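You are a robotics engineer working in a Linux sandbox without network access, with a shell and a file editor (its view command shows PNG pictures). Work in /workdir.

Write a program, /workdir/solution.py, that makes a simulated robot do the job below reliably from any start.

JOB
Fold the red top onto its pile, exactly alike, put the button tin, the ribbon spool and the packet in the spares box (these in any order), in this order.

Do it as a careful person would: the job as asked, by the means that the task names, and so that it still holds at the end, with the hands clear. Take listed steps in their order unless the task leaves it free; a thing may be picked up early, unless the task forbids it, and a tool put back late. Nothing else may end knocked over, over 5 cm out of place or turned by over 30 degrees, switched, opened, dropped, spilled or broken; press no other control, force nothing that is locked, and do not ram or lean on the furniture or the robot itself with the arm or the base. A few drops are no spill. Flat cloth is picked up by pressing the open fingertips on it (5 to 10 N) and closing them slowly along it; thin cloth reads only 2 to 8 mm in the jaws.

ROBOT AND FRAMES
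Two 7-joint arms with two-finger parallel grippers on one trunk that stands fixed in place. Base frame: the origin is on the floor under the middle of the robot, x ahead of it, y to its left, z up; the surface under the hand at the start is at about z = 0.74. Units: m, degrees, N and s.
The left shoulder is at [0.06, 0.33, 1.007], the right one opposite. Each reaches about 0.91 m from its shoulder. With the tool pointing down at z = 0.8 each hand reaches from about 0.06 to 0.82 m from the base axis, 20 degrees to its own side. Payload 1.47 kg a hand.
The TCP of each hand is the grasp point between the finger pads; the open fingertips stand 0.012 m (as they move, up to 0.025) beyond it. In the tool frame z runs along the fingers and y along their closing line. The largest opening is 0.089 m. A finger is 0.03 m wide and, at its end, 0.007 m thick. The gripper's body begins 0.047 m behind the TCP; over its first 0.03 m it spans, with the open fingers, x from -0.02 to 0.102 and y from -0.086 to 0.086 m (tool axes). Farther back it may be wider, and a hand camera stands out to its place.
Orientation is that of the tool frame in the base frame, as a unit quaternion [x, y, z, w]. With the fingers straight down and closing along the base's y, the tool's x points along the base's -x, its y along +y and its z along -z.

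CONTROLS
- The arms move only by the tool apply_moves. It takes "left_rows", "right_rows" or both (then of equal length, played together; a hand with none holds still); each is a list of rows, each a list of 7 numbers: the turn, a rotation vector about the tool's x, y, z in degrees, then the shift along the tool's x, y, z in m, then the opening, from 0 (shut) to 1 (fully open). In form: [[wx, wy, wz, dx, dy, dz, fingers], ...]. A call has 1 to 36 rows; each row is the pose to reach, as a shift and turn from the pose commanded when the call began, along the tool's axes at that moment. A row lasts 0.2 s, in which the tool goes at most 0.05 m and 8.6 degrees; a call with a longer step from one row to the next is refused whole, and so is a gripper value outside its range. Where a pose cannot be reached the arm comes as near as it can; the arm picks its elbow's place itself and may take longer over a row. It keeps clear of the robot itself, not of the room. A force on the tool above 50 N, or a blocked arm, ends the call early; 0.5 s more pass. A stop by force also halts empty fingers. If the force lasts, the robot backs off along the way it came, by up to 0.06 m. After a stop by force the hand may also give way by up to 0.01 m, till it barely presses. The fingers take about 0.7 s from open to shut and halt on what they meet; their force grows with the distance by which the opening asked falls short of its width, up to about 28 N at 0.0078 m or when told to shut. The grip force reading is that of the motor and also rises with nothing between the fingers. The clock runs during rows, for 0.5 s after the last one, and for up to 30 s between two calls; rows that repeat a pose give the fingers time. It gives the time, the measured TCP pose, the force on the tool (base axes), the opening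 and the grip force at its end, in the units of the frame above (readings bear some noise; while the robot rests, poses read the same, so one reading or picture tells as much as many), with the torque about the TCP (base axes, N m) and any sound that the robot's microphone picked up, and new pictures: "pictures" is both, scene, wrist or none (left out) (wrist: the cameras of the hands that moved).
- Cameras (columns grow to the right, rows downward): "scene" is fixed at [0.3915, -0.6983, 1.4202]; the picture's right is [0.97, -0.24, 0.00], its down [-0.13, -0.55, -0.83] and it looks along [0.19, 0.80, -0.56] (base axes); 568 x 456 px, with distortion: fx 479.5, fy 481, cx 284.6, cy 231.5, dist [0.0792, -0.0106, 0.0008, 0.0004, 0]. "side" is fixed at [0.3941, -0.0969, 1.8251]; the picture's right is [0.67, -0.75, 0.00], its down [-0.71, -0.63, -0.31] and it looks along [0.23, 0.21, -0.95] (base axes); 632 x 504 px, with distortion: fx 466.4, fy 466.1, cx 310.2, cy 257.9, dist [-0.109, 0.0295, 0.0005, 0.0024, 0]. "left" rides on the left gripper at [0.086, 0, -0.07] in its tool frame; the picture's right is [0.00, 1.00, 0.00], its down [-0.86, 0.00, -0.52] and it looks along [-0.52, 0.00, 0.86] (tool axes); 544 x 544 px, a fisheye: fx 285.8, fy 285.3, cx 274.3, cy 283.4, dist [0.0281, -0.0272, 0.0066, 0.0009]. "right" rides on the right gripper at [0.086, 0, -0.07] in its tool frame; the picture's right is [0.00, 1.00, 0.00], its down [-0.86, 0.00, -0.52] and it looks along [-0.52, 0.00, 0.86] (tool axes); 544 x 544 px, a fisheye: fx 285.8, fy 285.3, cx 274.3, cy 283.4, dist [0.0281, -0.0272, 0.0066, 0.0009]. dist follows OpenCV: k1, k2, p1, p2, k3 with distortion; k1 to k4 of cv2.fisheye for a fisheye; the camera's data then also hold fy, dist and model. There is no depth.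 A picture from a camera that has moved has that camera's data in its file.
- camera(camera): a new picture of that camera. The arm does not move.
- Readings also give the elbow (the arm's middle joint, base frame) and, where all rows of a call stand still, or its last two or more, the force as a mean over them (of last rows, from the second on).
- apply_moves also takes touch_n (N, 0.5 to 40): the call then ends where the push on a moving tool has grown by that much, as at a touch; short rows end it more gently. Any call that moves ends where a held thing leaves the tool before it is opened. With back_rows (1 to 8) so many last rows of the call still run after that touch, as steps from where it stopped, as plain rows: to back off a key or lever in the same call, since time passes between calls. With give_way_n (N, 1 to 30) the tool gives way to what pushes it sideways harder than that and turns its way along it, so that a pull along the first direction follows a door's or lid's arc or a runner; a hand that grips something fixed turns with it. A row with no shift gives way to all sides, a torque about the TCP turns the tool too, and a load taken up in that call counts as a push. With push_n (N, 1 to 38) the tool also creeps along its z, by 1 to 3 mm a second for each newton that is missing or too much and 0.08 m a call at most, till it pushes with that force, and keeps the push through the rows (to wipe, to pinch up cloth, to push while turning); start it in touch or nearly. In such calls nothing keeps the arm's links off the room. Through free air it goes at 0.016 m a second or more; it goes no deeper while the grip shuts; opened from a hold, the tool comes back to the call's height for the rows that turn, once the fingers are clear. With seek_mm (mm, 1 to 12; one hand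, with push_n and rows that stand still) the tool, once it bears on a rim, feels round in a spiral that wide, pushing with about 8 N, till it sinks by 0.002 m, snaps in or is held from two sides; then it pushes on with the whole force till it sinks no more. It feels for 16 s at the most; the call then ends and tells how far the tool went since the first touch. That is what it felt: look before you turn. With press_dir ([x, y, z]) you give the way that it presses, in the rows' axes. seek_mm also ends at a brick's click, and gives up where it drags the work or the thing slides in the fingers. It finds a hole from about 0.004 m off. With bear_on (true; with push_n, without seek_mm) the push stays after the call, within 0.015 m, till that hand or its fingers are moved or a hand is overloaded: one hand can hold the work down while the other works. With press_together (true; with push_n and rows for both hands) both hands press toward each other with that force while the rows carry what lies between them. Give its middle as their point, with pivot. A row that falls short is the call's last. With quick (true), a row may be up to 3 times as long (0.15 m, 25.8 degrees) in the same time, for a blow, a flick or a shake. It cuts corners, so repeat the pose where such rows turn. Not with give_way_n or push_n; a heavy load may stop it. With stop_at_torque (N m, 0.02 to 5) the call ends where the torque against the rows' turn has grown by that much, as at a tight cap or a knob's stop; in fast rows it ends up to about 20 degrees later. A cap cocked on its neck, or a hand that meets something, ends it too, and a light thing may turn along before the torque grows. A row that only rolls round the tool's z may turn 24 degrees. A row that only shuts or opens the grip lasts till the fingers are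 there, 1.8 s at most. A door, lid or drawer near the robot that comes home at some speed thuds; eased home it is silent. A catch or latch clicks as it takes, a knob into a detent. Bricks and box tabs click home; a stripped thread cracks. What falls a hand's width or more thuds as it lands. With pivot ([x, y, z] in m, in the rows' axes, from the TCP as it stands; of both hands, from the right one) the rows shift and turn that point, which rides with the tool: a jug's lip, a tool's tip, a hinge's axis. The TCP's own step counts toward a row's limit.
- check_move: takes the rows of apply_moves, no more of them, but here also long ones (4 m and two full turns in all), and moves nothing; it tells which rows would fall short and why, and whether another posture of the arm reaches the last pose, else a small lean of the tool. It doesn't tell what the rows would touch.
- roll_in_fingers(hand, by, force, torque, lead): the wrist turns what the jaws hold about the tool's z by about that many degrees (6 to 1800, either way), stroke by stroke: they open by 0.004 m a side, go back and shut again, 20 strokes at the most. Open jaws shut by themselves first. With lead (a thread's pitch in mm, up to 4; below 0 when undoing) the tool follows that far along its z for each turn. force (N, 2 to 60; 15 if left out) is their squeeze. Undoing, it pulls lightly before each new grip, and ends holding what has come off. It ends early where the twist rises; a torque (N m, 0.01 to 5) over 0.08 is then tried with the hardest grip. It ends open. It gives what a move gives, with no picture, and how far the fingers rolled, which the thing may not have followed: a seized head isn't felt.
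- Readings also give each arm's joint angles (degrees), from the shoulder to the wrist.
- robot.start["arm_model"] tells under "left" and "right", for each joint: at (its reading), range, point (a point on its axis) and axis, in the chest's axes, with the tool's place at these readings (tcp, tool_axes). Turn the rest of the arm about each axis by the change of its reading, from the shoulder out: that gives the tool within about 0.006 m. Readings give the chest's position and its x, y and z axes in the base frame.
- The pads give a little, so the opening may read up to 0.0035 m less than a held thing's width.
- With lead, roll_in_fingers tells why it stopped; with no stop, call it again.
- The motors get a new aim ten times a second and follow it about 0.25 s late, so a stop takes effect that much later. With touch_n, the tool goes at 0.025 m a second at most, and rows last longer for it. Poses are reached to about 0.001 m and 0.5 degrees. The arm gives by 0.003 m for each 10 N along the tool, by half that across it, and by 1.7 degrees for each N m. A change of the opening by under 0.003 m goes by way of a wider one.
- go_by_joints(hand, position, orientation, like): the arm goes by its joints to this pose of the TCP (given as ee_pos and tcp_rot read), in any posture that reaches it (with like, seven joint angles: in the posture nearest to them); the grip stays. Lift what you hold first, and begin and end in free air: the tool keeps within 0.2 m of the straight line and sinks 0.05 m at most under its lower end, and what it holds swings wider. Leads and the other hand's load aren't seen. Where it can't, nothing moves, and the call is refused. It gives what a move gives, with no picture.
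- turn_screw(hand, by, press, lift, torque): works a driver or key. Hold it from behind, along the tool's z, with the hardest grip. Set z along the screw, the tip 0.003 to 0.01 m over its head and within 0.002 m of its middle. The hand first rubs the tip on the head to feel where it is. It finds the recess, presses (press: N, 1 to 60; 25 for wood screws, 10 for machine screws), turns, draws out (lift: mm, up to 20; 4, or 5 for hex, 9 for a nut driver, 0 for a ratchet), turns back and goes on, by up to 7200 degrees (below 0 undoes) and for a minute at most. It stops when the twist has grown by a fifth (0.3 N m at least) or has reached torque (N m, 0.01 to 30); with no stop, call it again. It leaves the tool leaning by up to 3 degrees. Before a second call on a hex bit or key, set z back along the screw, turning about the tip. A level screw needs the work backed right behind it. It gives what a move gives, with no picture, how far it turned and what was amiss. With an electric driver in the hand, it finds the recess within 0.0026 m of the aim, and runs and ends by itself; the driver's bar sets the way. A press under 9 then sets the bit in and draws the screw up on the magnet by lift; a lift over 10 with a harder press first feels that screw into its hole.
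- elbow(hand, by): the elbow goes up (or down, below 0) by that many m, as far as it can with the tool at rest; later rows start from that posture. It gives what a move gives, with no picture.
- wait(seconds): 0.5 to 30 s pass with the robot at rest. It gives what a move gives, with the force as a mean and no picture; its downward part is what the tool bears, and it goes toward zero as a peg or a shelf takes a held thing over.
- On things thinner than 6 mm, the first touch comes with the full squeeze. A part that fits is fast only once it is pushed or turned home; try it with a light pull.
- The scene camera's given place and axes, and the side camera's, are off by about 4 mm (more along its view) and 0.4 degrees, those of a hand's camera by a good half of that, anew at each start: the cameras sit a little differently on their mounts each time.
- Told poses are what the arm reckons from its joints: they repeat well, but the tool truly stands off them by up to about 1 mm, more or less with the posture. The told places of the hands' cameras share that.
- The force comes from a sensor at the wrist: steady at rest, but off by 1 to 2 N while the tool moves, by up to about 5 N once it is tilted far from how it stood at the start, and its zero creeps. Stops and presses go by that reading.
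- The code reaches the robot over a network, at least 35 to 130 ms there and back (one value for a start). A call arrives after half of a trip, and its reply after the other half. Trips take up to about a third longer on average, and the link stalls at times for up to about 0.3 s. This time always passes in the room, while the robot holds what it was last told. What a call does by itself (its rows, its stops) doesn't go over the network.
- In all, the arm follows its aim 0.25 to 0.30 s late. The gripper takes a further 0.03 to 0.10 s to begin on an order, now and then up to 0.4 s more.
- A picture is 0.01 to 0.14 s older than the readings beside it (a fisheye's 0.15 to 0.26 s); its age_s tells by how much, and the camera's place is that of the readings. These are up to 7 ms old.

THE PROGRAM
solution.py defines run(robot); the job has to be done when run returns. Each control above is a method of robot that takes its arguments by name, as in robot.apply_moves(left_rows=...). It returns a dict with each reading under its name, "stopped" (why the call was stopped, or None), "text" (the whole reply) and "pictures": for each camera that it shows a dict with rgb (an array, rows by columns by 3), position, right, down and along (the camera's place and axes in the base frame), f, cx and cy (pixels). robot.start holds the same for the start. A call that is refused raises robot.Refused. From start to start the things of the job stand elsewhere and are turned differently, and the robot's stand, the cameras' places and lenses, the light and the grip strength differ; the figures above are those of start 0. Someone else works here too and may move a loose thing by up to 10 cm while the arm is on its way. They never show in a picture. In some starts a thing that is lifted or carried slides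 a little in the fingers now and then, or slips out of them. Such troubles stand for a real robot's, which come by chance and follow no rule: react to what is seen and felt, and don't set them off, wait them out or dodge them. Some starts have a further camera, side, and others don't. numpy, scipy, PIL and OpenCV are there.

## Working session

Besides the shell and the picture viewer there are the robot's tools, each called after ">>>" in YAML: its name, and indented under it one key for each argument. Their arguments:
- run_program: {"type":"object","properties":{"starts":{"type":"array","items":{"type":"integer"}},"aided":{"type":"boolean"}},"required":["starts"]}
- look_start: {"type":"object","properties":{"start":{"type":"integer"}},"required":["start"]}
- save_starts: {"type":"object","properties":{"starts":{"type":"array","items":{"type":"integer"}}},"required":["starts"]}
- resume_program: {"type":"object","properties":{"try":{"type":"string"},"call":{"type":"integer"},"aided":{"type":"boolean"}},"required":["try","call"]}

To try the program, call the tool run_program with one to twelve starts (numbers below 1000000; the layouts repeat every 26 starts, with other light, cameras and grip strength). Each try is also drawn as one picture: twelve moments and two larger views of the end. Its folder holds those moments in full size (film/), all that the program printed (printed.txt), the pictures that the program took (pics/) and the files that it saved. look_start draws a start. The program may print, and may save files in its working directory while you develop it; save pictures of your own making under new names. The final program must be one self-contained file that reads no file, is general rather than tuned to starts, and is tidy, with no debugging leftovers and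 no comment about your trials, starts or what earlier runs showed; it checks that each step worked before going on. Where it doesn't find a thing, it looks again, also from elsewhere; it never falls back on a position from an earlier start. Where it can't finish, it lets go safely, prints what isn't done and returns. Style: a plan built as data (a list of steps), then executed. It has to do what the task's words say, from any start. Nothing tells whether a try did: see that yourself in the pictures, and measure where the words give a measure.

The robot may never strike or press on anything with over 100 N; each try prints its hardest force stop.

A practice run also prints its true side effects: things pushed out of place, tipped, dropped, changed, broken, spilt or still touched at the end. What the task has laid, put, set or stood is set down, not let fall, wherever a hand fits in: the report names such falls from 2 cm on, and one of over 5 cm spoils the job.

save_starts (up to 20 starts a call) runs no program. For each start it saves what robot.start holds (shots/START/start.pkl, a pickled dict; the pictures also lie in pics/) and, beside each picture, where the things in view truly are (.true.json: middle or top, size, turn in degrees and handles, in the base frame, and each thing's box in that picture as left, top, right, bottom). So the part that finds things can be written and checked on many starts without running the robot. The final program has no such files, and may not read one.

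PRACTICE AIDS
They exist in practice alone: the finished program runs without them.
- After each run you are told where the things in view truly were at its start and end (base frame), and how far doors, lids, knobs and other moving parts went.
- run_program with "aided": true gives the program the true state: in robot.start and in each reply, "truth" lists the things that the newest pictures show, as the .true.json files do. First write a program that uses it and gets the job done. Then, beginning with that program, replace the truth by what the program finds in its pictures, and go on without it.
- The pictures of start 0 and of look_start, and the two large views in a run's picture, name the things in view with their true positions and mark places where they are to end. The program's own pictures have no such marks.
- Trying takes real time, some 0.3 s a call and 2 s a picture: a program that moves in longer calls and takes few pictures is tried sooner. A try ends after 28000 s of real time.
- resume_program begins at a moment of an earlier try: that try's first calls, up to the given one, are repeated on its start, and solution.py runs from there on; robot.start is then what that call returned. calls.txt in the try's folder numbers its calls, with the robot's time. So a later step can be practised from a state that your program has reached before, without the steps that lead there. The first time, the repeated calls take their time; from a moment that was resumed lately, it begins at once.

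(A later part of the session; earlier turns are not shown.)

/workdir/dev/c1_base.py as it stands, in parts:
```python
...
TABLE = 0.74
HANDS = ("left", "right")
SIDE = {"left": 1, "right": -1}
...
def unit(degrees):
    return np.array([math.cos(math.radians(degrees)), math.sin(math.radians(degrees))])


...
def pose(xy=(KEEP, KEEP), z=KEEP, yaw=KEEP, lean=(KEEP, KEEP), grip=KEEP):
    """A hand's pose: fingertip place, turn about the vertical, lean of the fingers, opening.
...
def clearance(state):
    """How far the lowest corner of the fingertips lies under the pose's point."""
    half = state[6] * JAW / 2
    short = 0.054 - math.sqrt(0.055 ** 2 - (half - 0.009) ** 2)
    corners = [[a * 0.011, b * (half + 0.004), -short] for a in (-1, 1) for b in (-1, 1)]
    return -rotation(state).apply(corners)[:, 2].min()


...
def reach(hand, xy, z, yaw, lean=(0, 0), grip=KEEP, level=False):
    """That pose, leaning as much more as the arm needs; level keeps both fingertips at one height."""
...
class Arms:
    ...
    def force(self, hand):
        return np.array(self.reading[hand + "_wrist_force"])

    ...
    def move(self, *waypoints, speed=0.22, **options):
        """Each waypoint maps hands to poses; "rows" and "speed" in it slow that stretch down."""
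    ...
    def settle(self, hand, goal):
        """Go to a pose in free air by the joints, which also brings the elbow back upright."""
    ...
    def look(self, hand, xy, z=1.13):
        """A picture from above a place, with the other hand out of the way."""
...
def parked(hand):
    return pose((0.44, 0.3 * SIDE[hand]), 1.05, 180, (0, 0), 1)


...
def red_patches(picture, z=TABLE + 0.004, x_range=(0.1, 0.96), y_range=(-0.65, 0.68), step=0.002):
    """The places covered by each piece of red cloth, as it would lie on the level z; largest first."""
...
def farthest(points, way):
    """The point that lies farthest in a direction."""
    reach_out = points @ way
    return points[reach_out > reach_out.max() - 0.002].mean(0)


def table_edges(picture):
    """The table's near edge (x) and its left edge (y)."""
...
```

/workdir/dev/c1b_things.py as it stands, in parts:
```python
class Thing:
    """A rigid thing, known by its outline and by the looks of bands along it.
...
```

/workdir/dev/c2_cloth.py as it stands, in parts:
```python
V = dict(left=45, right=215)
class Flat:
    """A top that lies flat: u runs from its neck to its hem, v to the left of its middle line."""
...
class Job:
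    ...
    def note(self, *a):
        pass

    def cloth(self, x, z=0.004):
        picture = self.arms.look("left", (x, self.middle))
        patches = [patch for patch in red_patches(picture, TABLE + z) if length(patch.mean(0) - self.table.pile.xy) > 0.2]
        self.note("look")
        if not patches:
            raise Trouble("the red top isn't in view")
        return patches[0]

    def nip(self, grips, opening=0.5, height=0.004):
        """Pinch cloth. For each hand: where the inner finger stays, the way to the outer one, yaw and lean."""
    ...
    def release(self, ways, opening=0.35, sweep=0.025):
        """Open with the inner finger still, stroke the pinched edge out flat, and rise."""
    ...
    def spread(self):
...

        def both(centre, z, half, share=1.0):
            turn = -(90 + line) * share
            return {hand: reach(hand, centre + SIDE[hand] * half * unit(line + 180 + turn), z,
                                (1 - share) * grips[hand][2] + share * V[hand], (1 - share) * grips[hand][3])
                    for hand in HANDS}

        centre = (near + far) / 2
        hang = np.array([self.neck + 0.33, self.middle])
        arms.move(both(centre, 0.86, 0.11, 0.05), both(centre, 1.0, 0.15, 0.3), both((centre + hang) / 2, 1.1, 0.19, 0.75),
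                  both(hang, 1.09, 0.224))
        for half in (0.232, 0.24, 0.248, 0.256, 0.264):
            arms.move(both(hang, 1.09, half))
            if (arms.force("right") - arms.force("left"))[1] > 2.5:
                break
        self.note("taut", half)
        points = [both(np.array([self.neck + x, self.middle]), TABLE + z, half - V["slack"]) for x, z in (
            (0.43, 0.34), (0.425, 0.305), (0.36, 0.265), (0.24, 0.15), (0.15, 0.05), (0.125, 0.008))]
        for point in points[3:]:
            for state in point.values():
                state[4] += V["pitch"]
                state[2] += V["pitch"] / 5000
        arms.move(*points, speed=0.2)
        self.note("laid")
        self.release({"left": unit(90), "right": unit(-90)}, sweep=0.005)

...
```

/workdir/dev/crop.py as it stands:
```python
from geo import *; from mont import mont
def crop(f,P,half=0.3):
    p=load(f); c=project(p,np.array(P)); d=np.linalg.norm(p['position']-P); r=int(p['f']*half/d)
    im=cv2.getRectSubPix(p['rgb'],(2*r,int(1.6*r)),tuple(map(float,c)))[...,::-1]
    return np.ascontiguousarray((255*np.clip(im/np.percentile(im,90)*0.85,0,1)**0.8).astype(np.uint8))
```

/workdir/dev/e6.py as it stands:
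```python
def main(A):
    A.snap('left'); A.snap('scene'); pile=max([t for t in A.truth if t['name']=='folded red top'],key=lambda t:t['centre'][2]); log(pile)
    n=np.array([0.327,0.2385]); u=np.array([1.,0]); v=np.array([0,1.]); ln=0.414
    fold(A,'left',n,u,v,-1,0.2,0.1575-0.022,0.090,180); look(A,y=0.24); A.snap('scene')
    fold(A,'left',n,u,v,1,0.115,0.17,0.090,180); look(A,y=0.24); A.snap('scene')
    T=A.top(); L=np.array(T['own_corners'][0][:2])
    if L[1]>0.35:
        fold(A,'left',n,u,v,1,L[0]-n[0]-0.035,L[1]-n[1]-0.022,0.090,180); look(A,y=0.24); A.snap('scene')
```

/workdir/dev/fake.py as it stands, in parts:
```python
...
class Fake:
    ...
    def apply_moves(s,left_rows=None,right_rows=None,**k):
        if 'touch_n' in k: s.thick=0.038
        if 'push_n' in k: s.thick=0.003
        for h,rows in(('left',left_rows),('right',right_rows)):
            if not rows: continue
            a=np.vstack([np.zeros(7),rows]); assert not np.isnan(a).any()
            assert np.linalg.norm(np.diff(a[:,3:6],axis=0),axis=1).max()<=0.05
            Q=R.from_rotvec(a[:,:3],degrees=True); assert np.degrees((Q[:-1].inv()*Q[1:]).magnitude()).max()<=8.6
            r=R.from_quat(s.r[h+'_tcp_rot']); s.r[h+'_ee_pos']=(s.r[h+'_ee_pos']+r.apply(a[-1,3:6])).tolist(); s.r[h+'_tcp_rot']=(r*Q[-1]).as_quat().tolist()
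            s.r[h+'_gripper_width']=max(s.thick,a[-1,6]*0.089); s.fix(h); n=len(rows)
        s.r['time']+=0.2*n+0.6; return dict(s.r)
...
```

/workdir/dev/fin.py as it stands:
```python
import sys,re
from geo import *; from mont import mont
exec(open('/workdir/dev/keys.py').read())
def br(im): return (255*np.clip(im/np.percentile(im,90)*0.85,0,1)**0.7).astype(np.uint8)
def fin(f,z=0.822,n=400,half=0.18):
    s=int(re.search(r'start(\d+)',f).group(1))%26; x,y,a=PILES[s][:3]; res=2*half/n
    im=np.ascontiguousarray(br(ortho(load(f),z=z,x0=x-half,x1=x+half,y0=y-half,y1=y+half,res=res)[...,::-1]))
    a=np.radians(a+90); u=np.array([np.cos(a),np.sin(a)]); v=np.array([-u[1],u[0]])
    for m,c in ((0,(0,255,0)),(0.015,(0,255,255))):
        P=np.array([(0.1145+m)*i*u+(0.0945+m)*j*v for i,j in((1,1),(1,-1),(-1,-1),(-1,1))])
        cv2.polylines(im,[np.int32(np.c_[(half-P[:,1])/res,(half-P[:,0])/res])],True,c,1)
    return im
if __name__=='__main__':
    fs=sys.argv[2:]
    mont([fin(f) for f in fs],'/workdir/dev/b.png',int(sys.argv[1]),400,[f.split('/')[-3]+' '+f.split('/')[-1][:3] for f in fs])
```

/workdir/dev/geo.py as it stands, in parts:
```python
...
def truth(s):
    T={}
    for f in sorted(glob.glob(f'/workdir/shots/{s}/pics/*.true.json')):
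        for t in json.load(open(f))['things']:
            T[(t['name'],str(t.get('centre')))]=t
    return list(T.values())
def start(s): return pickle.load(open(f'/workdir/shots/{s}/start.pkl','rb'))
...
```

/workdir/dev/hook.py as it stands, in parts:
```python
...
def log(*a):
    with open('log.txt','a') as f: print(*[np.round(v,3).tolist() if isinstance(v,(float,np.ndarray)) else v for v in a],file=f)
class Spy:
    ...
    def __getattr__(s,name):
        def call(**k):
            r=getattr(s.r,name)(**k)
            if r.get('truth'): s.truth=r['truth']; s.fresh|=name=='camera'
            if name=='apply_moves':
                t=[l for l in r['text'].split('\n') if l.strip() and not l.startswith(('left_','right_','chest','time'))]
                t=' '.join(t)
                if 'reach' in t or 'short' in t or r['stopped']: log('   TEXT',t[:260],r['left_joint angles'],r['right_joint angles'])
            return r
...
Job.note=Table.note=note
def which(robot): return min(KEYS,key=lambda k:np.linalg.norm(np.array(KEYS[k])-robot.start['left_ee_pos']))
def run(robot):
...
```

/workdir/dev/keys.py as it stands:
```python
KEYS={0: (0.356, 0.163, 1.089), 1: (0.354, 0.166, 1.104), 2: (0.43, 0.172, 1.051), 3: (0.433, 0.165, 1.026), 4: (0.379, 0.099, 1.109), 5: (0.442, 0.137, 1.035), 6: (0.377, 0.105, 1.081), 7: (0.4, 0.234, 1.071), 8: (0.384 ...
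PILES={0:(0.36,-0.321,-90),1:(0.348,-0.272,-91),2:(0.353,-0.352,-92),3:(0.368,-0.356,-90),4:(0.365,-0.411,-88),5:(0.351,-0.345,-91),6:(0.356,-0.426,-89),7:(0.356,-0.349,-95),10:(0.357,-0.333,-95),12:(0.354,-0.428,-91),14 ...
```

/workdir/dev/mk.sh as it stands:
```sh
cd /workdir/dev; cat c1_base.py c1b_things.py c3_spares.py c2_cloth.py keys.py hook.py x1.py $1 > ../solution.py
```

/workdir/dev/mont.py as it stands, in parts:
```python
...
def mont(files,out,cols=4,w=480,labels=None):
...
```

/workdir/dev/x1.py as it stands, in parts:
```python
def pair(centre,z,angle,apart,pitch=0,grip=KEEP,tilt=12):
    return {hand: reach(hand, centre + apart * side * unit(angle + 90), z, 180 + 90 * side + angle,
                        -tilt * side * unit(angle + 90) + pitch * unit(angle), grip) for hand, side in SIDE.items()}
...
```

View /workdir/dev/a.png

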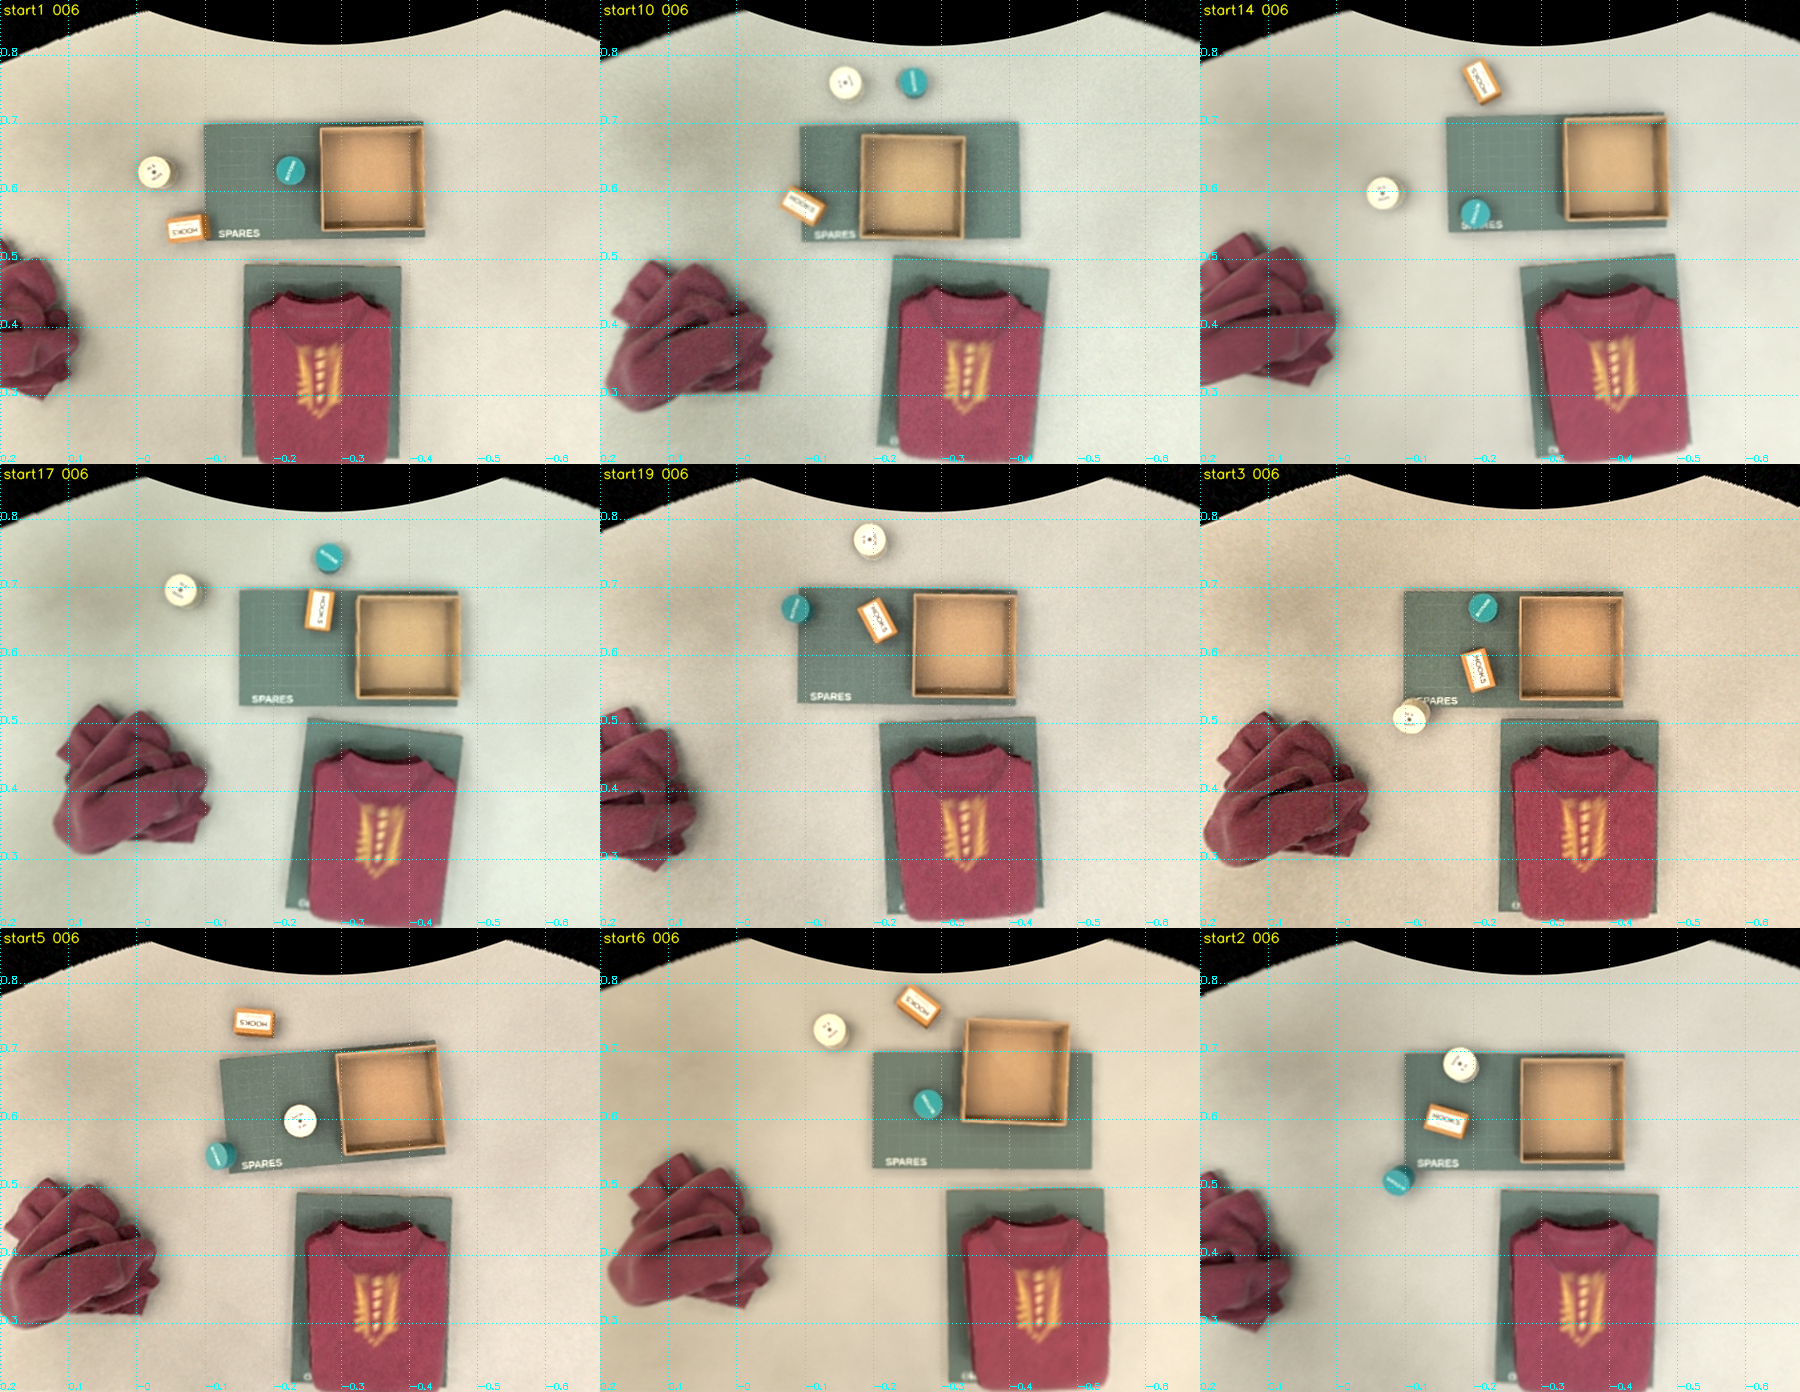

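View /workdir/dev/b.png

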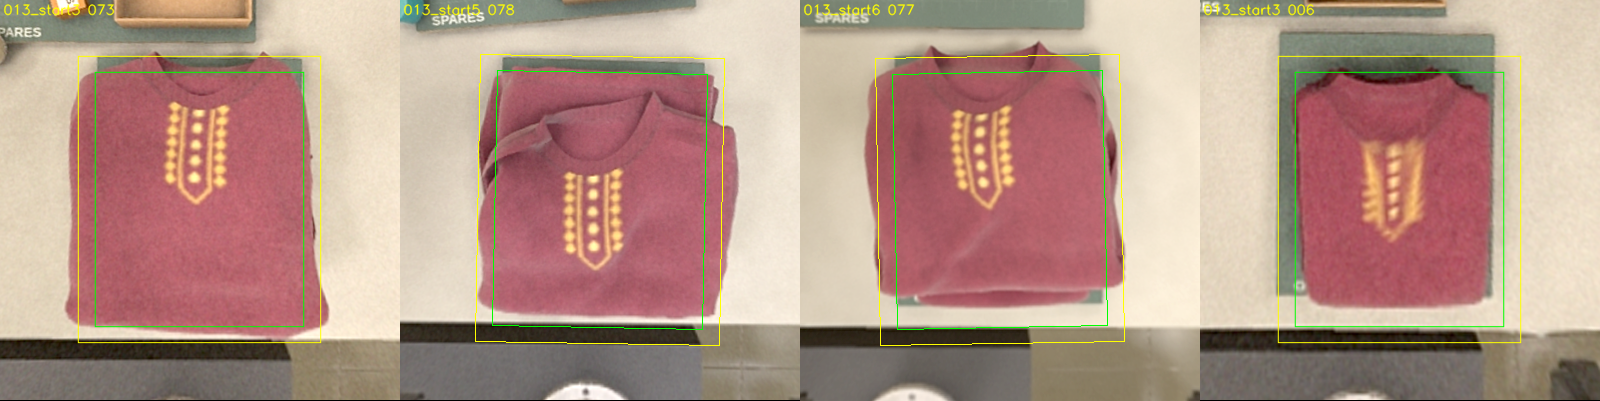

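```bash
cd /workdir/dev; python - <<'E'
from geo import *
exec(open('keys.py').read())
P={}
for s in range(26):
    L=[t for t in truth(s) if t['name']=='folded red top']
    if L: t=max(L,key=lambda t:t['centre'][2]); P[s]=[*t['centre'][:2],t['yaw']]
print(len(P),len(KEYS)); open('piles.py','w').write('PILES='+repr(P)+'\n')
K={s:list(np.round(start(s)['left_ee_pos'],4).tolist()) for s in range(26)}; print(sorted(KEYS))
open('keys.py','w').write('KEYS='+repr(K)+'\n')
E
sed -i 's/keys.py/piles.py/' fin.py; sed -i "s/or r\['stopped'\]: log/or (r['stopped'] and 'as was asked' not in t): log/" hook.py; head -qn1 ../runs/014_start{8,18,22}/log.txt;  W=225 python show.py 014 2,3,4,5 && echo ok;  grep -E "TROUBLE|Trouble:|Slipped:|TEXT|gone" ../runs/014_*/log.txt | grep -v "as was asked" | cut -c12-140 | head -30
```

```text
25 26
[0, 1, 2, 3, 4, 5, 6, 7, 8, 9, 10, 11, 12, 13, 14, 15, 16, 17, 18, 19, 20, 21, 22, 23, 24, 25]
8 {'order': ('seams', 'sleeves'), 'hbite': 0.026, 'target': 0.045, 'rise': 0.04, 'hsweep': 0.03, 'station': 0.03}
18 {'peel': [(0.8, 0.2), (0.0, 0.45), (-0.5, 0.9)], 'back': [(0, 1.03), (0.5, 0.65)], 'edge': 0.088, 'station': 0.14, 'target': 0.055}
22 {'along': True, 'target': 0.04}
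ok
_start10/log.txt:TROUBLE the fingers didn't get the button tin
_start14/log.txt:<run_path>.Trouble: not flat
_start18/log.txt:<run_path>.Slipped: the fingers closed on nothing
_start3/log.txt:[gone] 223/2251 r:[0.667,-0.214,0.85] y231 l[0,0] Fz-0 w66.3 j3 button tin 0.19989409
_start3/log.txt:TROUBLE the button tin is no longer there
_start3/log.txt:[gone] 234/2267 r:[0.667,-0.214,0.85] y231 l[0,0] Fz0 w65.7 j3 button tin 0.1975933
_start3/log.txt:TROUBLE the button tin is no longer there
_start3/log.txt:[gone] 244/2285 r:[0.667,-0.214,0.85] y231 l[0,0] Fz0 w66.0 j4 button tin 0.20678782
_start3/log.txt:TROUBLE the button tin is no longer there
_start3/log.txt:[gone] 255/2306 r:[0.667,-0.214,0.85] y231 l[0,0] Fz0 w65.7 j1 button tin 0.19690487
_start3/log.txt:TROUBLE the button tin is no longer there
_start3/log.txt:TROUBLE the fingers didn't get the packet
_start6/log.txt:[gone] 210/2265 r:[0.619,-0.277,0.85] y245 l[0,0] Fz0 w66.1 j-16 button tin 0.30775422
_start6/log.txt:TROUBLE the button tin is no longer there
_start6/log.txt:[gone] 221/2283 r:[0.62,-0.278,0.85] y245 l[0,0] Fz-0 w66.1 j-17 button tin 0.30702105
_start6/log.txt:TROUBLE the button tin is no longer there
_start6/log.txt:[gone] 233/2306 r:[0.619,-0.277,0.85] y245 l[0,0] Fz0 w66.4 j-16 button tin 0.30584264
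_start6/log.txt:TROUBLE the button tin is no longer there
_start6/log.txt:[gone] 244/2325 r:[0.619,-0.277,0.85] y245 l[0,0] Fz0 w66.1 j-16 button tin 0.30537474
_start6/log.txt:TROUBLE the button tin is no longer there
```

View /workdir/dev/a.png

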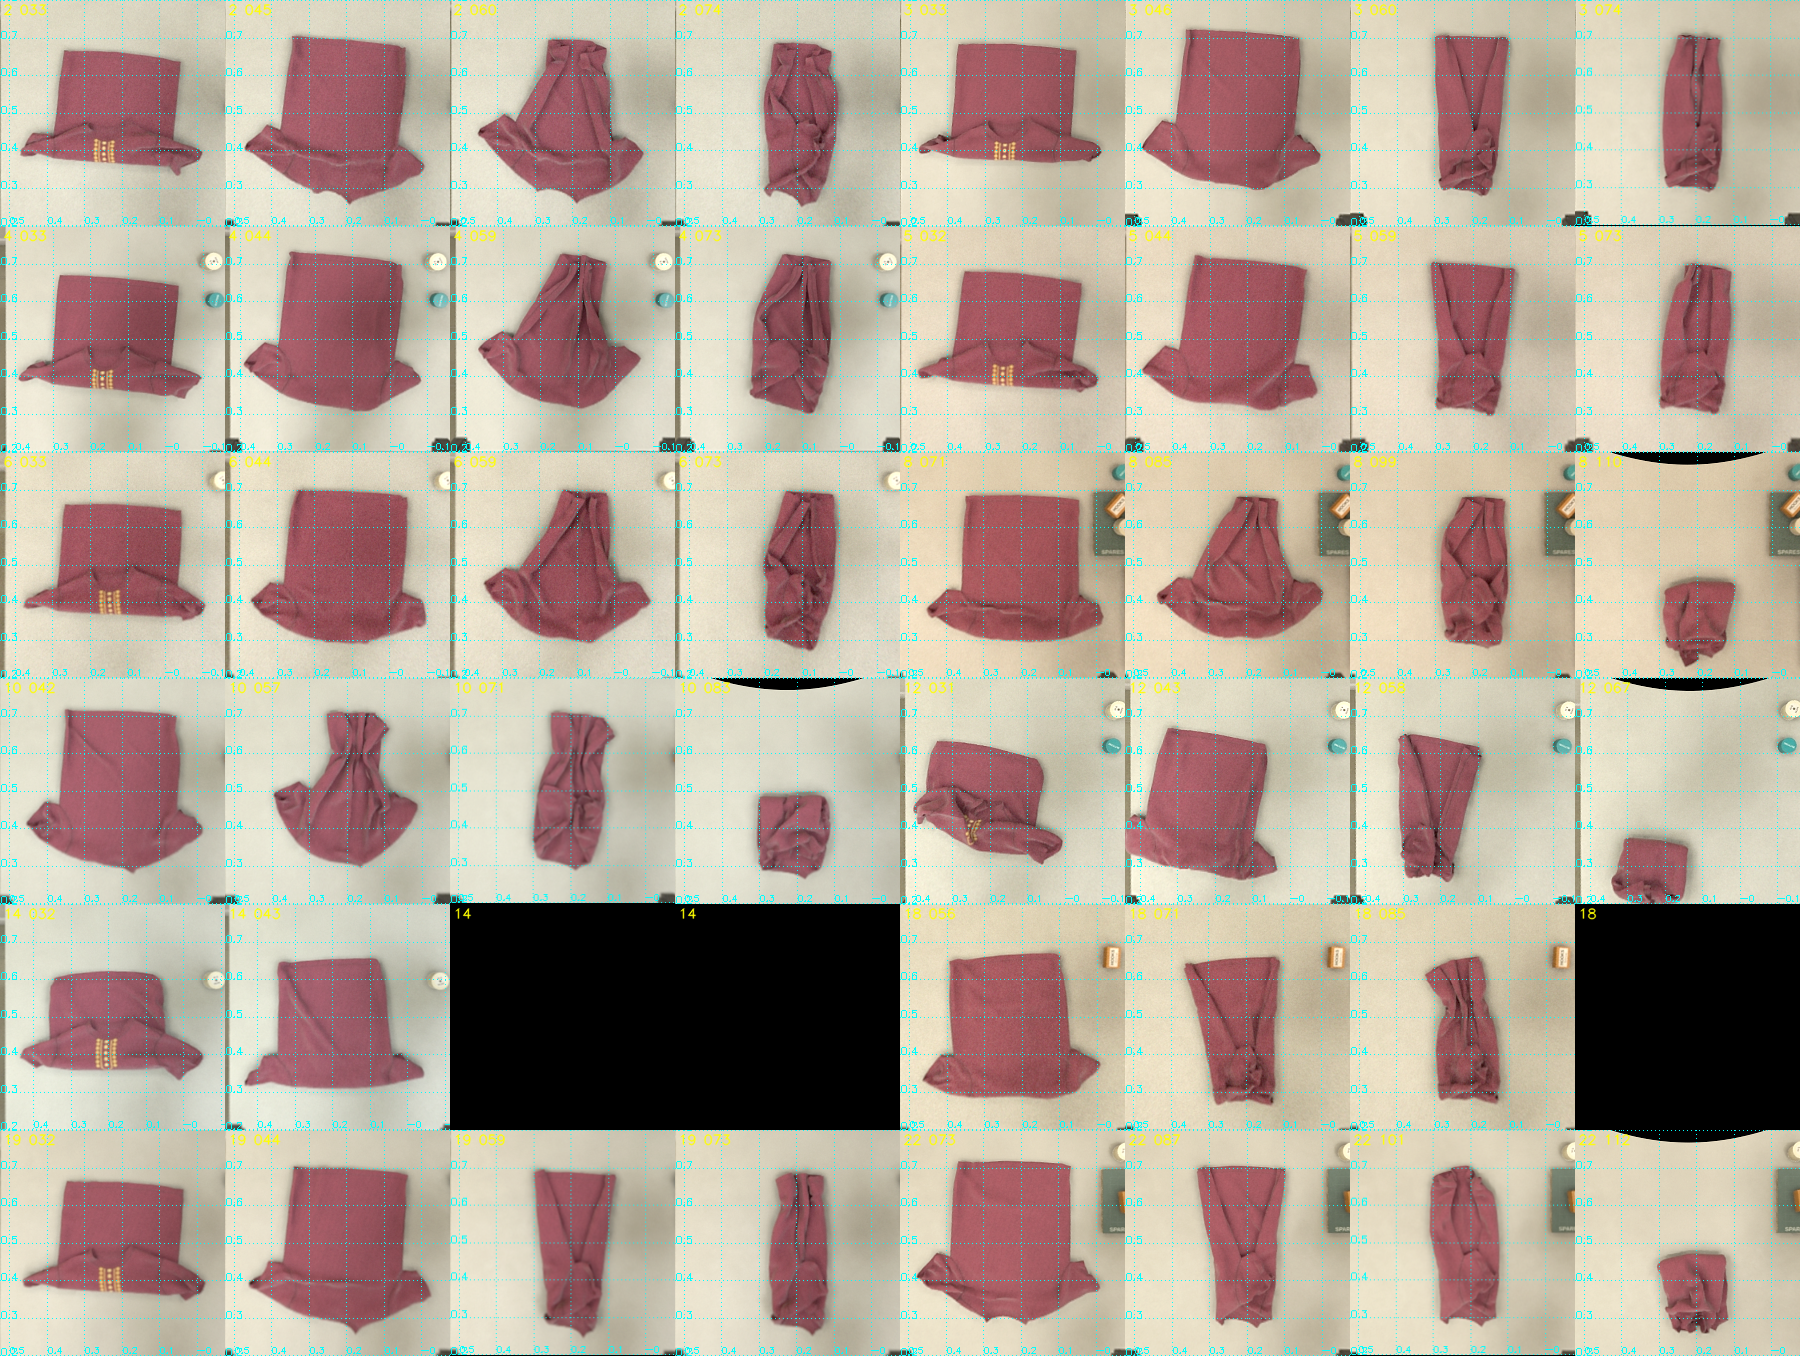

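View /workdir/dev/b.png

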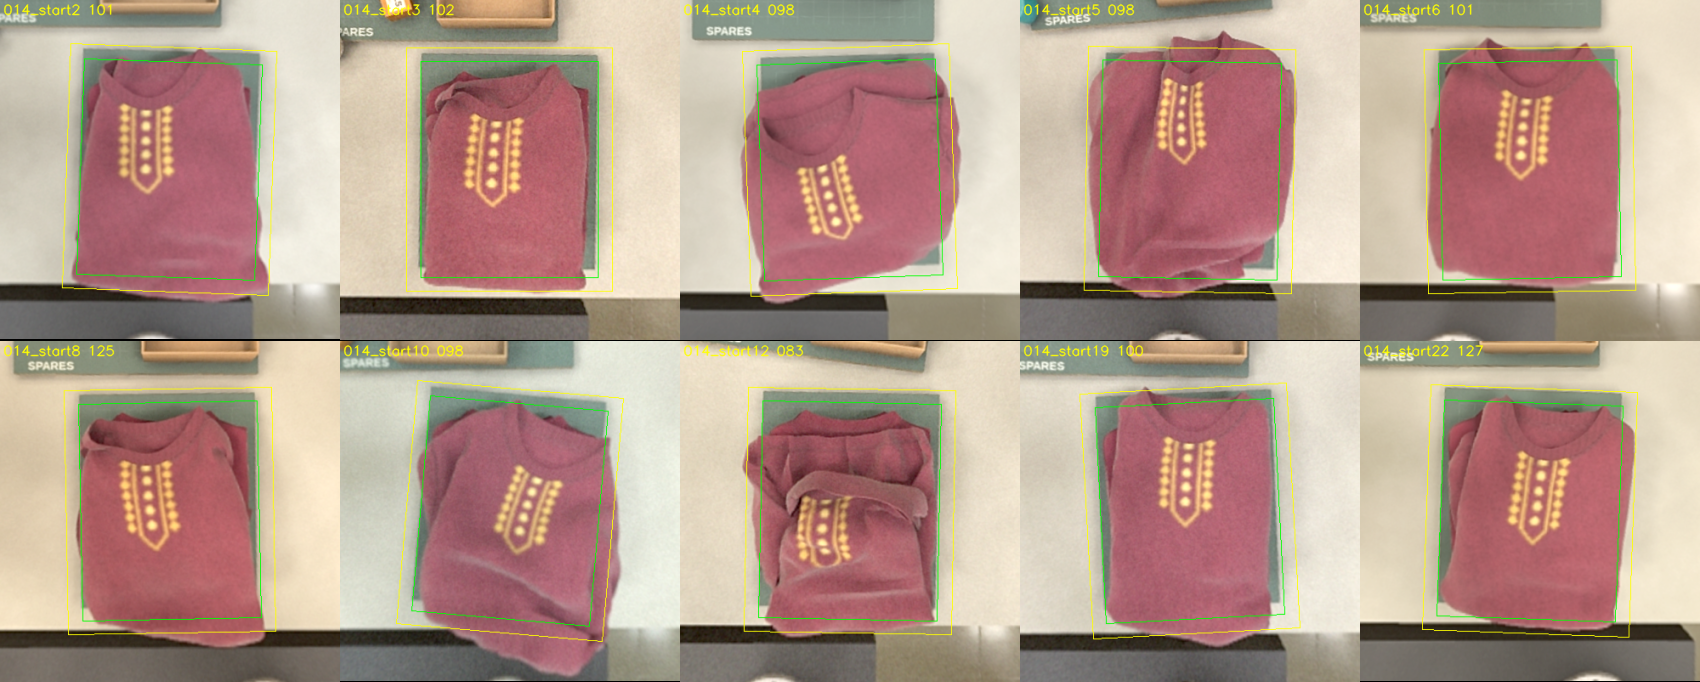

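```bash
cd /workdir/dev; grep -h "peel" ../runs/010_start14/solution.py | cut -c1-330 | tail -4; for s in 2 3 4 5 6 8 10 12 14 18 19 22; do echo $s $(grep -m1 "\[shut" ../runs/014_start$s/log.txt | grep -o " w[0-9.]*") $(grep "\[taut" ../runs/014_start$s/log.txt | grep -oE " w[0-9.]* j-?[0-9]*| 0\.[0-9]*$") $(grep "\[flat" ../runs/014_start$s/log.txt | cut -d' ' -f3-) $(grep -A1 "\[peeled" ../runs/014_start$s/log.txt | grep -o "neck.*open"); done; for s in 12 14 18 22; do grep -m1 -A1 "\[look" ../runs/014_start$s/log.txt | tail -1; done; python - <<'E'
from crop import *
import glob
L=[]
for s in (3,5,6,8,10,19,22,4):
    f=sorted(glob.glob(f'/workdir/runs/014_start{s}/pics/*_scene.png'))[1]; L.append(crop(f,(0.32,0.2,0.8),0.25))
mont(L,'a.png',4,400,'3 5 6 8 10 19 22 4'.split())
E
```

```text
        self.note("peeled", "scene")
A_=dict(peel=[(0.8,0.2),(0.0,0.45),(-0.5,0.8)],back=[(0,0.98),(0.5,0.6)])
B_=dict(peel=[(0.8,0.2),(0.0,0.6),(-0.25,0.95),(-0.1,1.1)],back=[(0.1,1.0),(0.55,0.55)])
C_=dict(peel=[(0.8,0.2),(0.0,1.0),(-0.3,1.4)],back=[(-0.35,1.33),(-0.1,1.2),(0.35,0.85),(0.8,0.3)],drag=0.02)
2 w4.0 w2.9 w4.0 j-65 w2.9 j28 0.24 [0.367, 0.228] -5.401 0.295 0.157 [0.266, 0.234] -5.762 0.43 0.157 neck [0.255, 0.245, 0.742] open
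3 w4.3 w3.7 w4.0 j-44 w3.7 j22 0.24 [0.374, 0.233] -3.33 0.309 0.157 [0.304, 0.245] -5.453 0.414 0.156 neck [0.312, 0.237, 0.742] open
4 w3.8 w2.8 w3.2 j-20 w2.8 j18 0.24 [0.366, 0.149] -4.729 0.297 0.158 [0.317, 0.158] -6.277 0.406 0.156 neck [0.318, 0.157, 0.757] open
5 w4.4 w2.8 w3.6 j-46 w2.8 j23 0.232 [0.373, 0.235] -6.997 0.302 0.158 [0.322, 0.242] -7.151 0.39 0.154 neck [0.341, 0.25, 0.742] open
6 w3.2 w2.9 w3.2 j-30 w2.9 j23 0.232 [0.368, 0.13] -3.952 0.292 0.158 [0.294, 0.133] -4.056 0.403 0.156 neck [0.307, 0.146, 0.742] open
8 w3.5 w4.0 w2.9 j-61 w3.5 j21 0.232 [0.367, 0.203] -2.031 0.279 0.158 [0.299, 0.212] -2.291 0.386 0.152 neck [0.312, 0.21, 0.742] open
10 w3.5 w3.2 w3.5 j-48 w3.2 j22 0.232 [0.373, 0.219] -1.406 0.303 0.156 [0.287, 0.212] -1.718 0.425 0.154 neck [0.296, 0.216, 0.742] open
12 w3.9 w2.8 w3.2 j-25 w3.2 j20 0.232 [0.351, 0.264] -15.739 0.274 0.154 [0.288, 0.262] -10.406 0.368 0.147 neck [0.324, 0.249, 0.756] open
14 w3.1 w3.6 w3.1 j-47 w3.6 j22 0.232 [0.358, 0.194] 4.211 0.264 0.152 [0.31, 0.192] 1.822 0.343 0.142 neck [0.333, 0.176, 0.743] open
18 w3.6 w2.9 w3.2 j-34 w3.2 j21 0.232 [0.368, 0.231] 3.434 0.264 0.156 [0.282, 0.223] 3.122 0.383 0.154 neck [0.289, 0.205, 0.758] open
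19 w4.0 w3.2 w3.5 j-109 w3.2 j27 0.232 [0.37, 0.216] -4.263 0.291 0.158 [0.268, 0.226] -4.833 0.432 0.154 neck [0.288, 0.223, 0.742] open
22 w3.6 w2.4 w3.3 j-64 w2.4 j27 0.24 [0.378, 0.237] -2.862 0.307 0.158 [0.289, 0.233] -1.25 0.428 0.155 neck [0.277, 0.241, 0.741] open
   top [[0.634,0.336,0.742],[0.558,0.077,0.742],[0.371,0.025,0.743],[0.459,0.393,0.741]] neck [0.47, 0.205, 0.753] open 0.57 z 0.802
   top [[0.589,0.331,0.744],[0.581,0.072,0.741],[0.389,-0.038,0.743],[0.399,0.414,0.741]] neck [0.486, 0.192, 0.746] open 0.62 z 0.772
   top [[0.605,0.379,0.744],[0.623,0.109,0.742],[0.397,0.012,0.746],[0.398,0.449,0.748]] neck [0.483, 0.224, 0.746] open 0.62 z 0.774
   top [[0.681,0.374,0.75],[0.671,0.063,0.743],[0.395,0.002,0.744],[0.401,0.455,0.743]] neck [0.474, 0.236, 0.746] open 0.7 z 0.767
```

View /workdir/dev/a.png

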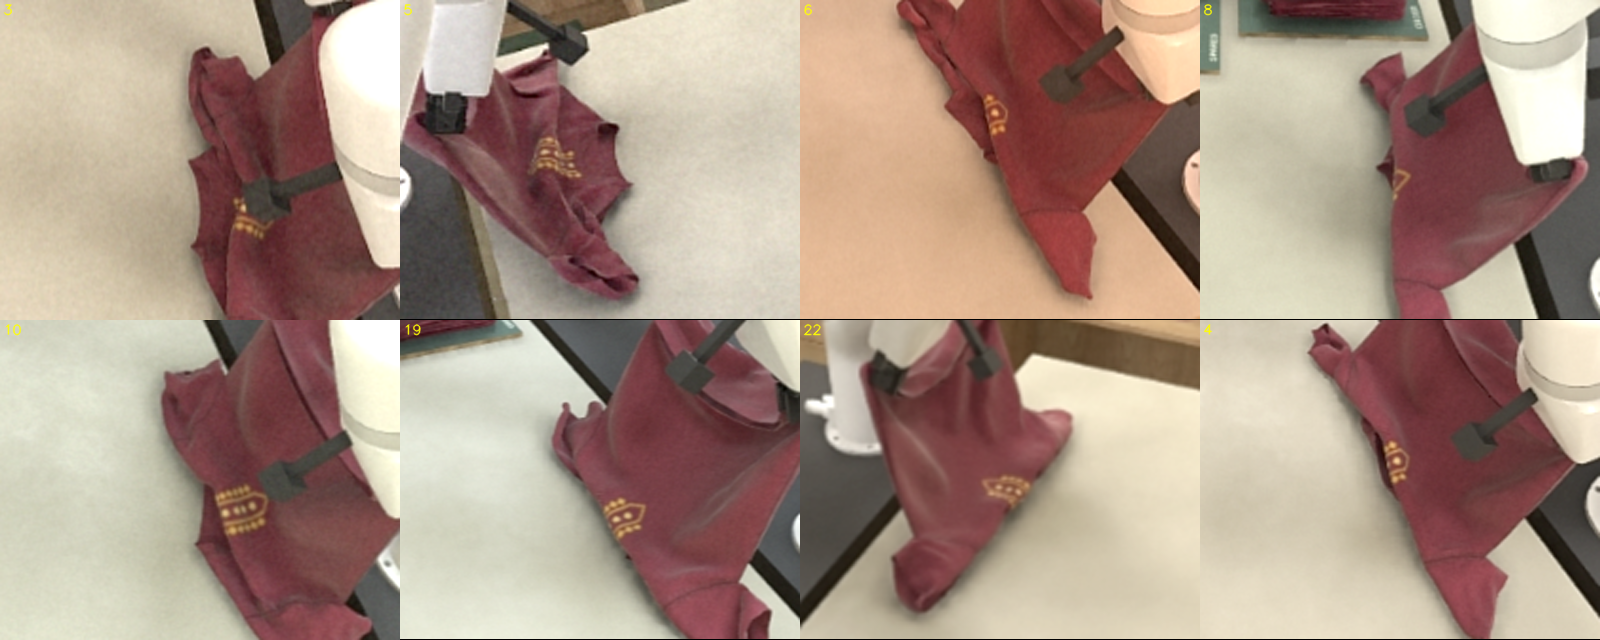

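```bash
cd /workdir/dev; python - <<'E'
s=open('c2_cloth.py').read()
a=s.index("        hang = np.array([self.neck + 0.33"); b=s.index("        arms.move(*points, speed=0.2)")
s=s[:a]+'''        hang = np.array([self.neck + 0.26, self.middle])
        arms.move(both(centre, 0.86, 0.11, 0.05), both(centre, 1.0, 0.15, 0.3), both((centre + hang) / 2, 1.12, 0.19, 0.75),
                  both(hang, 1.14, 0.214))
        slack = (arms.force("right") - arms.force("left"))[1]
        pulls = [slack]
        for half in np.arange(0.224, 0.27, 0.007):
            arms.move(both(hang, 1.14, half))
            pulls.append((arms.force("right") - arms.force("left"))[1])
            if (arms.force("right") - arms.force("left"))[1] > min(slack, 2) + 2.5:
                break
        self.note("taut", half, np.round(pulls, 1))
        points = [both(np.array([self.neck + x, self.middle]), TABLE + z, half - V["slack"]) for x, z in (
            (0.43, 0.385), (0.43, 0.35), (0.33, 0.275), (0.22, 0.16), (0.125, 0.05), (0.1, 0.008))]
'''+s[b:]
open('c2_cloth.py','w').write(s)
E
cat > e12.py <<'E'
V.update(slack=0.004,left=60,right=220)
def peel(J,patch,top,out,back,so=0.2,sb=0.2):
    A=J.arms
    grips={h:(farthest(patch,unit(top.angle+40*s))-0.016*top.u-0.028*s*top.v,s*top.v,180+top.angle,np.zeros(2)) for h,s in SIDE.items()}
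    J.nip(grips)
    def both(u,z): return {h:reach(h,a+u*top.u,TABLE+z,yaw,np.clip(150*(u+0.28),-25,0)*top.u) for h,(a,_,yaw,_) in grips.items()}
    A.move(*[both(*p) for p in out],speed=so,quick=so>0.24); J.note('peeled','scene')
    A.move(*[both(*p) for p in back[:-1]],{**both(*back[-1]),'speed':0.2},speed=sb,quick=sb>0.24); J.note('back')
    J.release({h:s*top.v for h,s in SIDE.items()},sweep=0.005)
def stroke(J,patch,top,pin,push,vs,grip,z=0.004):
    A=J.arms
    if pin:
        P=reach('right',top.at(top.length-0.04,-0.04),TABLE+0.004,150,(8,20),0.0); P[2]+=clearance(P)
        A.move({'left':reach('left',top.at(0.08,0.1),0.95,top.angle+(360-10 if grip else 270))})
        A.move({'right':pose(P[:2],0.86,P[3],P[4:6],0)},{'right':P})
        A.move({'right':pose(),'rows':3},push_n=5,bear_on=True); J.note('pinned')
    for v in vs:
        yaw=top.angle+((350 if pin else 180) if grip else 270)
        def at(u,h,lean):
            S=reach('left',top.at(u,v),TABLE+h,yaw,lean*top.u,grip); S[2]+=clearance(S); return {'left':S}
        l0=20 if grip and pin else 0; u0=0.095 if push else 0.135
        A.move(at(u0,0.1,l0),at(u0,0.02,l0),{**at(u0,z+0.002*push,l0),'rows':2}); J.note('set')
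        A.move({'left':pose(),'rows':2},at(0,z+0.002*push,0),at(-0.11,z+0.002*push,-15 if grip else 0),speed=0.08,**({'push_n':2} if push else {})); J.note('stroked')
        A.move({'left':pose(z=0.84)})
def two(J,patch,top,pinch):
    A=J.arms; a=top.angle; g=0.4*pinch
    G=pair(top.at(0.12,0),0.95,a,0.12,grip=g); A.move({'left':G['left']}); A.settle('right',G['right'])
    def at(u,h,grip,p=0):
        G=pair(top.at(u,0),TABLE+h,a,0.066,p,grip)
        for S in G.values(): S[2]+=clearance(S)
        return G
    if pinch:
        A.move(at(0.105,0.05,g),{**at(0.105,0.0045,g),'rows':3},{**at(0.08,0.0045,0),'rows':6}); J.note('shut')
        A.move(at(0.02,0.06,0),at(-0.02,0.06,0,-10),at(-0.085,0.008,0,-20),speed=0.12); J.note('over')
        J.release({h:-top.u for h in HANDS},sweep=0.015)
    else:
        A.move(at(0.135,0.05,0),{**at(0.135,0.004,0),'rows':3}); J.note('set')
        A.move(at(0,0.004,0),at(-0.1,0.004,0,-15),speed=0.08); J.note('stroked')
OUT=[(-0.06,0.06),(-0.29,0.13),(-0.435,0.24)]; BACK=[(-0.29,0.28),(-0.145,0.175),(0.03,0.006)]
def H(h,d=0.04): return [(-0.06,0.06),(-0.29,0.13),(-0.42,0.24),(-0.44,h)],[(d-h+0.05,h),(d-h/2+0.03,h/2),(d+0.02,0.006)]
VAR={3:(stroke,True,True,(0,),1.0),5:(stroke,False,False,(0,),1.0),6:(two,False),10:(stroke,True,True,(-0.062,0.062),0.0),19:(two,True),17:(stroke,True,False,(-0.062,0.062),0.0),
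 2:(peel,OUT,BACK,0.72),4:(peel,[(-0.06,0.05),(-0.29,0.08),(-0.5,0.16)],[(-0.42,0.24)]+BACK,0.72),12:(peel,*H(0.34)),14:(peel,*H(0.37)),11:(peel,*H(0.39,0.02)),15:(peel,*H(0.35),0.2,0.7)}
def main(robot):
    s=which(robot); log(s,VAR[s][0].__name__,VAR[s][1:])
    J=Job(robot); A=J.arms; T=J.table
    A.settle('right',parked('right')); A.settle('left',parked('left'))
    pic=A.look('left',(0.45,0.25))
    J.near,left=table_edges(pic); J.middle=min(left-0.29,0.225); J.neck=0.3+0.02*(VAR[s][0] is not peel)
    T.pile=Thing('p',(1,),0,0); T.pile.xy=np.array([0.36,-0.35])
    J.heap=max((p.mean(0) for p in red_patches(pic)),key=lambda c:c[1])
    J.spread(); patch=J.cloth(J.neck+0.24); top=Flat(patch); J.note("flat",top.origin,top.angle,top.length,top.half)
    try: VAR[s][0](J,patch,top,*VAR[s][1:])
    except Exception: log(traceback.format_exc()[-300:]); A.move({h:pose(grip=0.5) for h in HANDS})
    top=Flat(J.cloth(J.neck+0.26)); J.note("flat",top.origin,top.angle,top.length,top.half)
E
sh mk.sh e12.py; sed -i 's/max()<=0.05$/max()<=0.05*(3 if k.get("quick") else 1)/' fake.py; P=../runs/013_start3/pics; for s in 3 5 6 10 19 17 2 4 12 14 11 15; do python fake.py $s $P/006_right.png $P/0{05,08,23,34}_left.png | cut -c1-150 | grep -E "rror|limit|peeled|back|stroked|pinned|over|failed"; done
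```

```text
wrist limit left 166 37.6
wrist limit left 179 47.4
wrist limit left -174 49.6
wrist limit left -174 53.2
wrist limit left -174 54.400000000000006
[pinned] 47/0 r:[0.663,0.162,0.746] y150 l[8,20] Fz0 w3.0 j0
[stroked] 53/0 r:[0.663,0.162,0.746] y150 l[8,20] Fz0 w3.0 j0
[stroked] 45/0
[stroked] 49/0 l:[0.308,0.301,0.748] y265 l[-16,-11] Fz0 w3.0 j0 r:[0.296,0.169,0.748] y85 l[-14,13] Fz0 w3.0 j0
[pinned] 45/0 r:[0.663,0.162,0.746] y150 l[8,20] Fz0 w3.0 j0
[stroked] 51/0 l:[0.287,0.174,0.746] y265 l[0,0] Fz0 w3.0 j0 r:[0.663,0.162,0.746] y150 l[8,20] Fz0 w3.0 j0
[stroked] 59/0 l:[0.298,0.298,0.746] y265 l[0,0] Fz0 w3.0 j0 r:[0.663,0.162,0.746] y150 l[8,20] Fz0 w3.0 j0
[over] 49/0 l:[0.323,0.3,0.752] y265 l[-21,-10] Fz0 w3.0 j0 r:[0.311,0.168,0.752] y85 l[-19,14] Fz0 w3.0 j0
[pinned] 45/0 r:[0.663,0.162,0.746] y150 l[8,20] Fz0 w3.0 j0
[stroked] 52/0 l:[0.287,0.174,0.744] y265 l[0,0] Fz0 w3.0 j0 r:[0.663,0.162,0.746] y150 l[8,20] Fz0 w3.0 j0
[stroked] 60/0 l:[0.298,0.298,0.744] y265 l[0,0] Fz0 w3.0 j0 r:[0.663,0.162,0.746] y150 l[8,20] Fz0 w3.0 j0
[peeled] 45/0 l:[0.255,0.363,0.98] y175 l[-23,2] Fz0 w3.0 j0 r:[0.238,0.115,0.98] y175 l[-23,2] Fz0 w3.0 j0 scene
[back] 49/0 l:[0.718,0.321,0.746] y175 l[0,0] Fz0 w3.0 j0 r:[0.701,0.072,0.746] y175 l[12,7] Fz0 w3.0 j0
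[peeled] 46/0 l:[0.191,0.369,0.9] y175 l[-25,2] Fz0 w3.0 j0 r:[0.173,0.121,0.9] y175 l[-25,2] Fz0 w3.0 j0 scene
[back] 50/0 l:[0.718,0.321,0.746] y175 l[0,0] Fz0 w3.0 j0 r:[0.701,0.072,0.746] y175 l[12,7] Fz0 w3.0 j0
[peeled] 48/0 l:[0.25,0.364,1.08] y175 l[-24,2] Fz0 w3.0 j0 r:[0.233,0.115,1.08] y175 l[-24,2] Fz0 w3.0 j0 scene
[back] 52/0 l:[0.748,0.318,0.746] y175 l[0,0] Fz0 w3.0 j0 r:[0.731,0.069,0.746] y175 l[15,9] Fz0 w3.0 j0
[peeled] 48/0 l:[0.25,0.364,1.11] y175 l[-24,2] Fz0 w3.0 j0 r:[0.233,0.115,1.11] y175 l[-24,2] Fz0 w3.0 j0 scene
[back] 52/0 l:[0.748,0.318,0.746] y175 l[0,0] Fz0 w3.0 j0 r:[0.731,0.069,0.746] y175 l[15,9] Fz0 w3.0 j0
[peeled] 48/0 l:[0.25,0.364,1.13] y175 l[-24,2] Fz0 w3.0 j0 r:[0.233,0.115,1.13] y175 l[-24,2] Fz0 w3.0 j0 scene
[back] 52/0 l:[0.728,0.32,0.746] y175 l[0,0] Fz0 w3.0 j0 r:[0.711,0.071,0.746] y175 l[12,7] Fz0 w3.0 j0
[peeled] 48/0 l:[0.25,0.364,1.09] y175 l[-24,2] Fz0 w3.0 j0 r:[0.233,0.115,1.09] y175 l[-24,2] Fz0 w3.0 j0 scene
[back] 51/0 l:[0.748,0.318,0.746] y175 l[0,0] Fz0 w3.0 j0 r:[0.731,0.069,0.746] y175 l[15,9] Fz0 w3.0 j0
```

```bash
cd /workdir/dev; sed -i 's/(360-10 if grip else 270)/(180 if grip else 270)/; s/((350 if pin else 180) if grip else 270)/(180 if grip else 270)/; s/(-0.5,0.16)/(-0.46,0.16)/' e12.py; sh mk.sh e12.py; P=../runs/013_start3/pics; python fake.py 3 $P/006_right.png $P/0{05,08,23,34}_left.png | cut -c1-150 | tail -5
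```

```text
[set] 46/0 r:[0.663,0.162,0.746] y150 l[8,20] Fz0 w3.0 j0
[stroked] 50/0 r:[0.663,0.162,0.746] y150 l[8,20] Fz0 w3.0 j0
[look] 56/0
[flat] 56/0 [0.298, 0.245] -6.74 0.421 0.155
```

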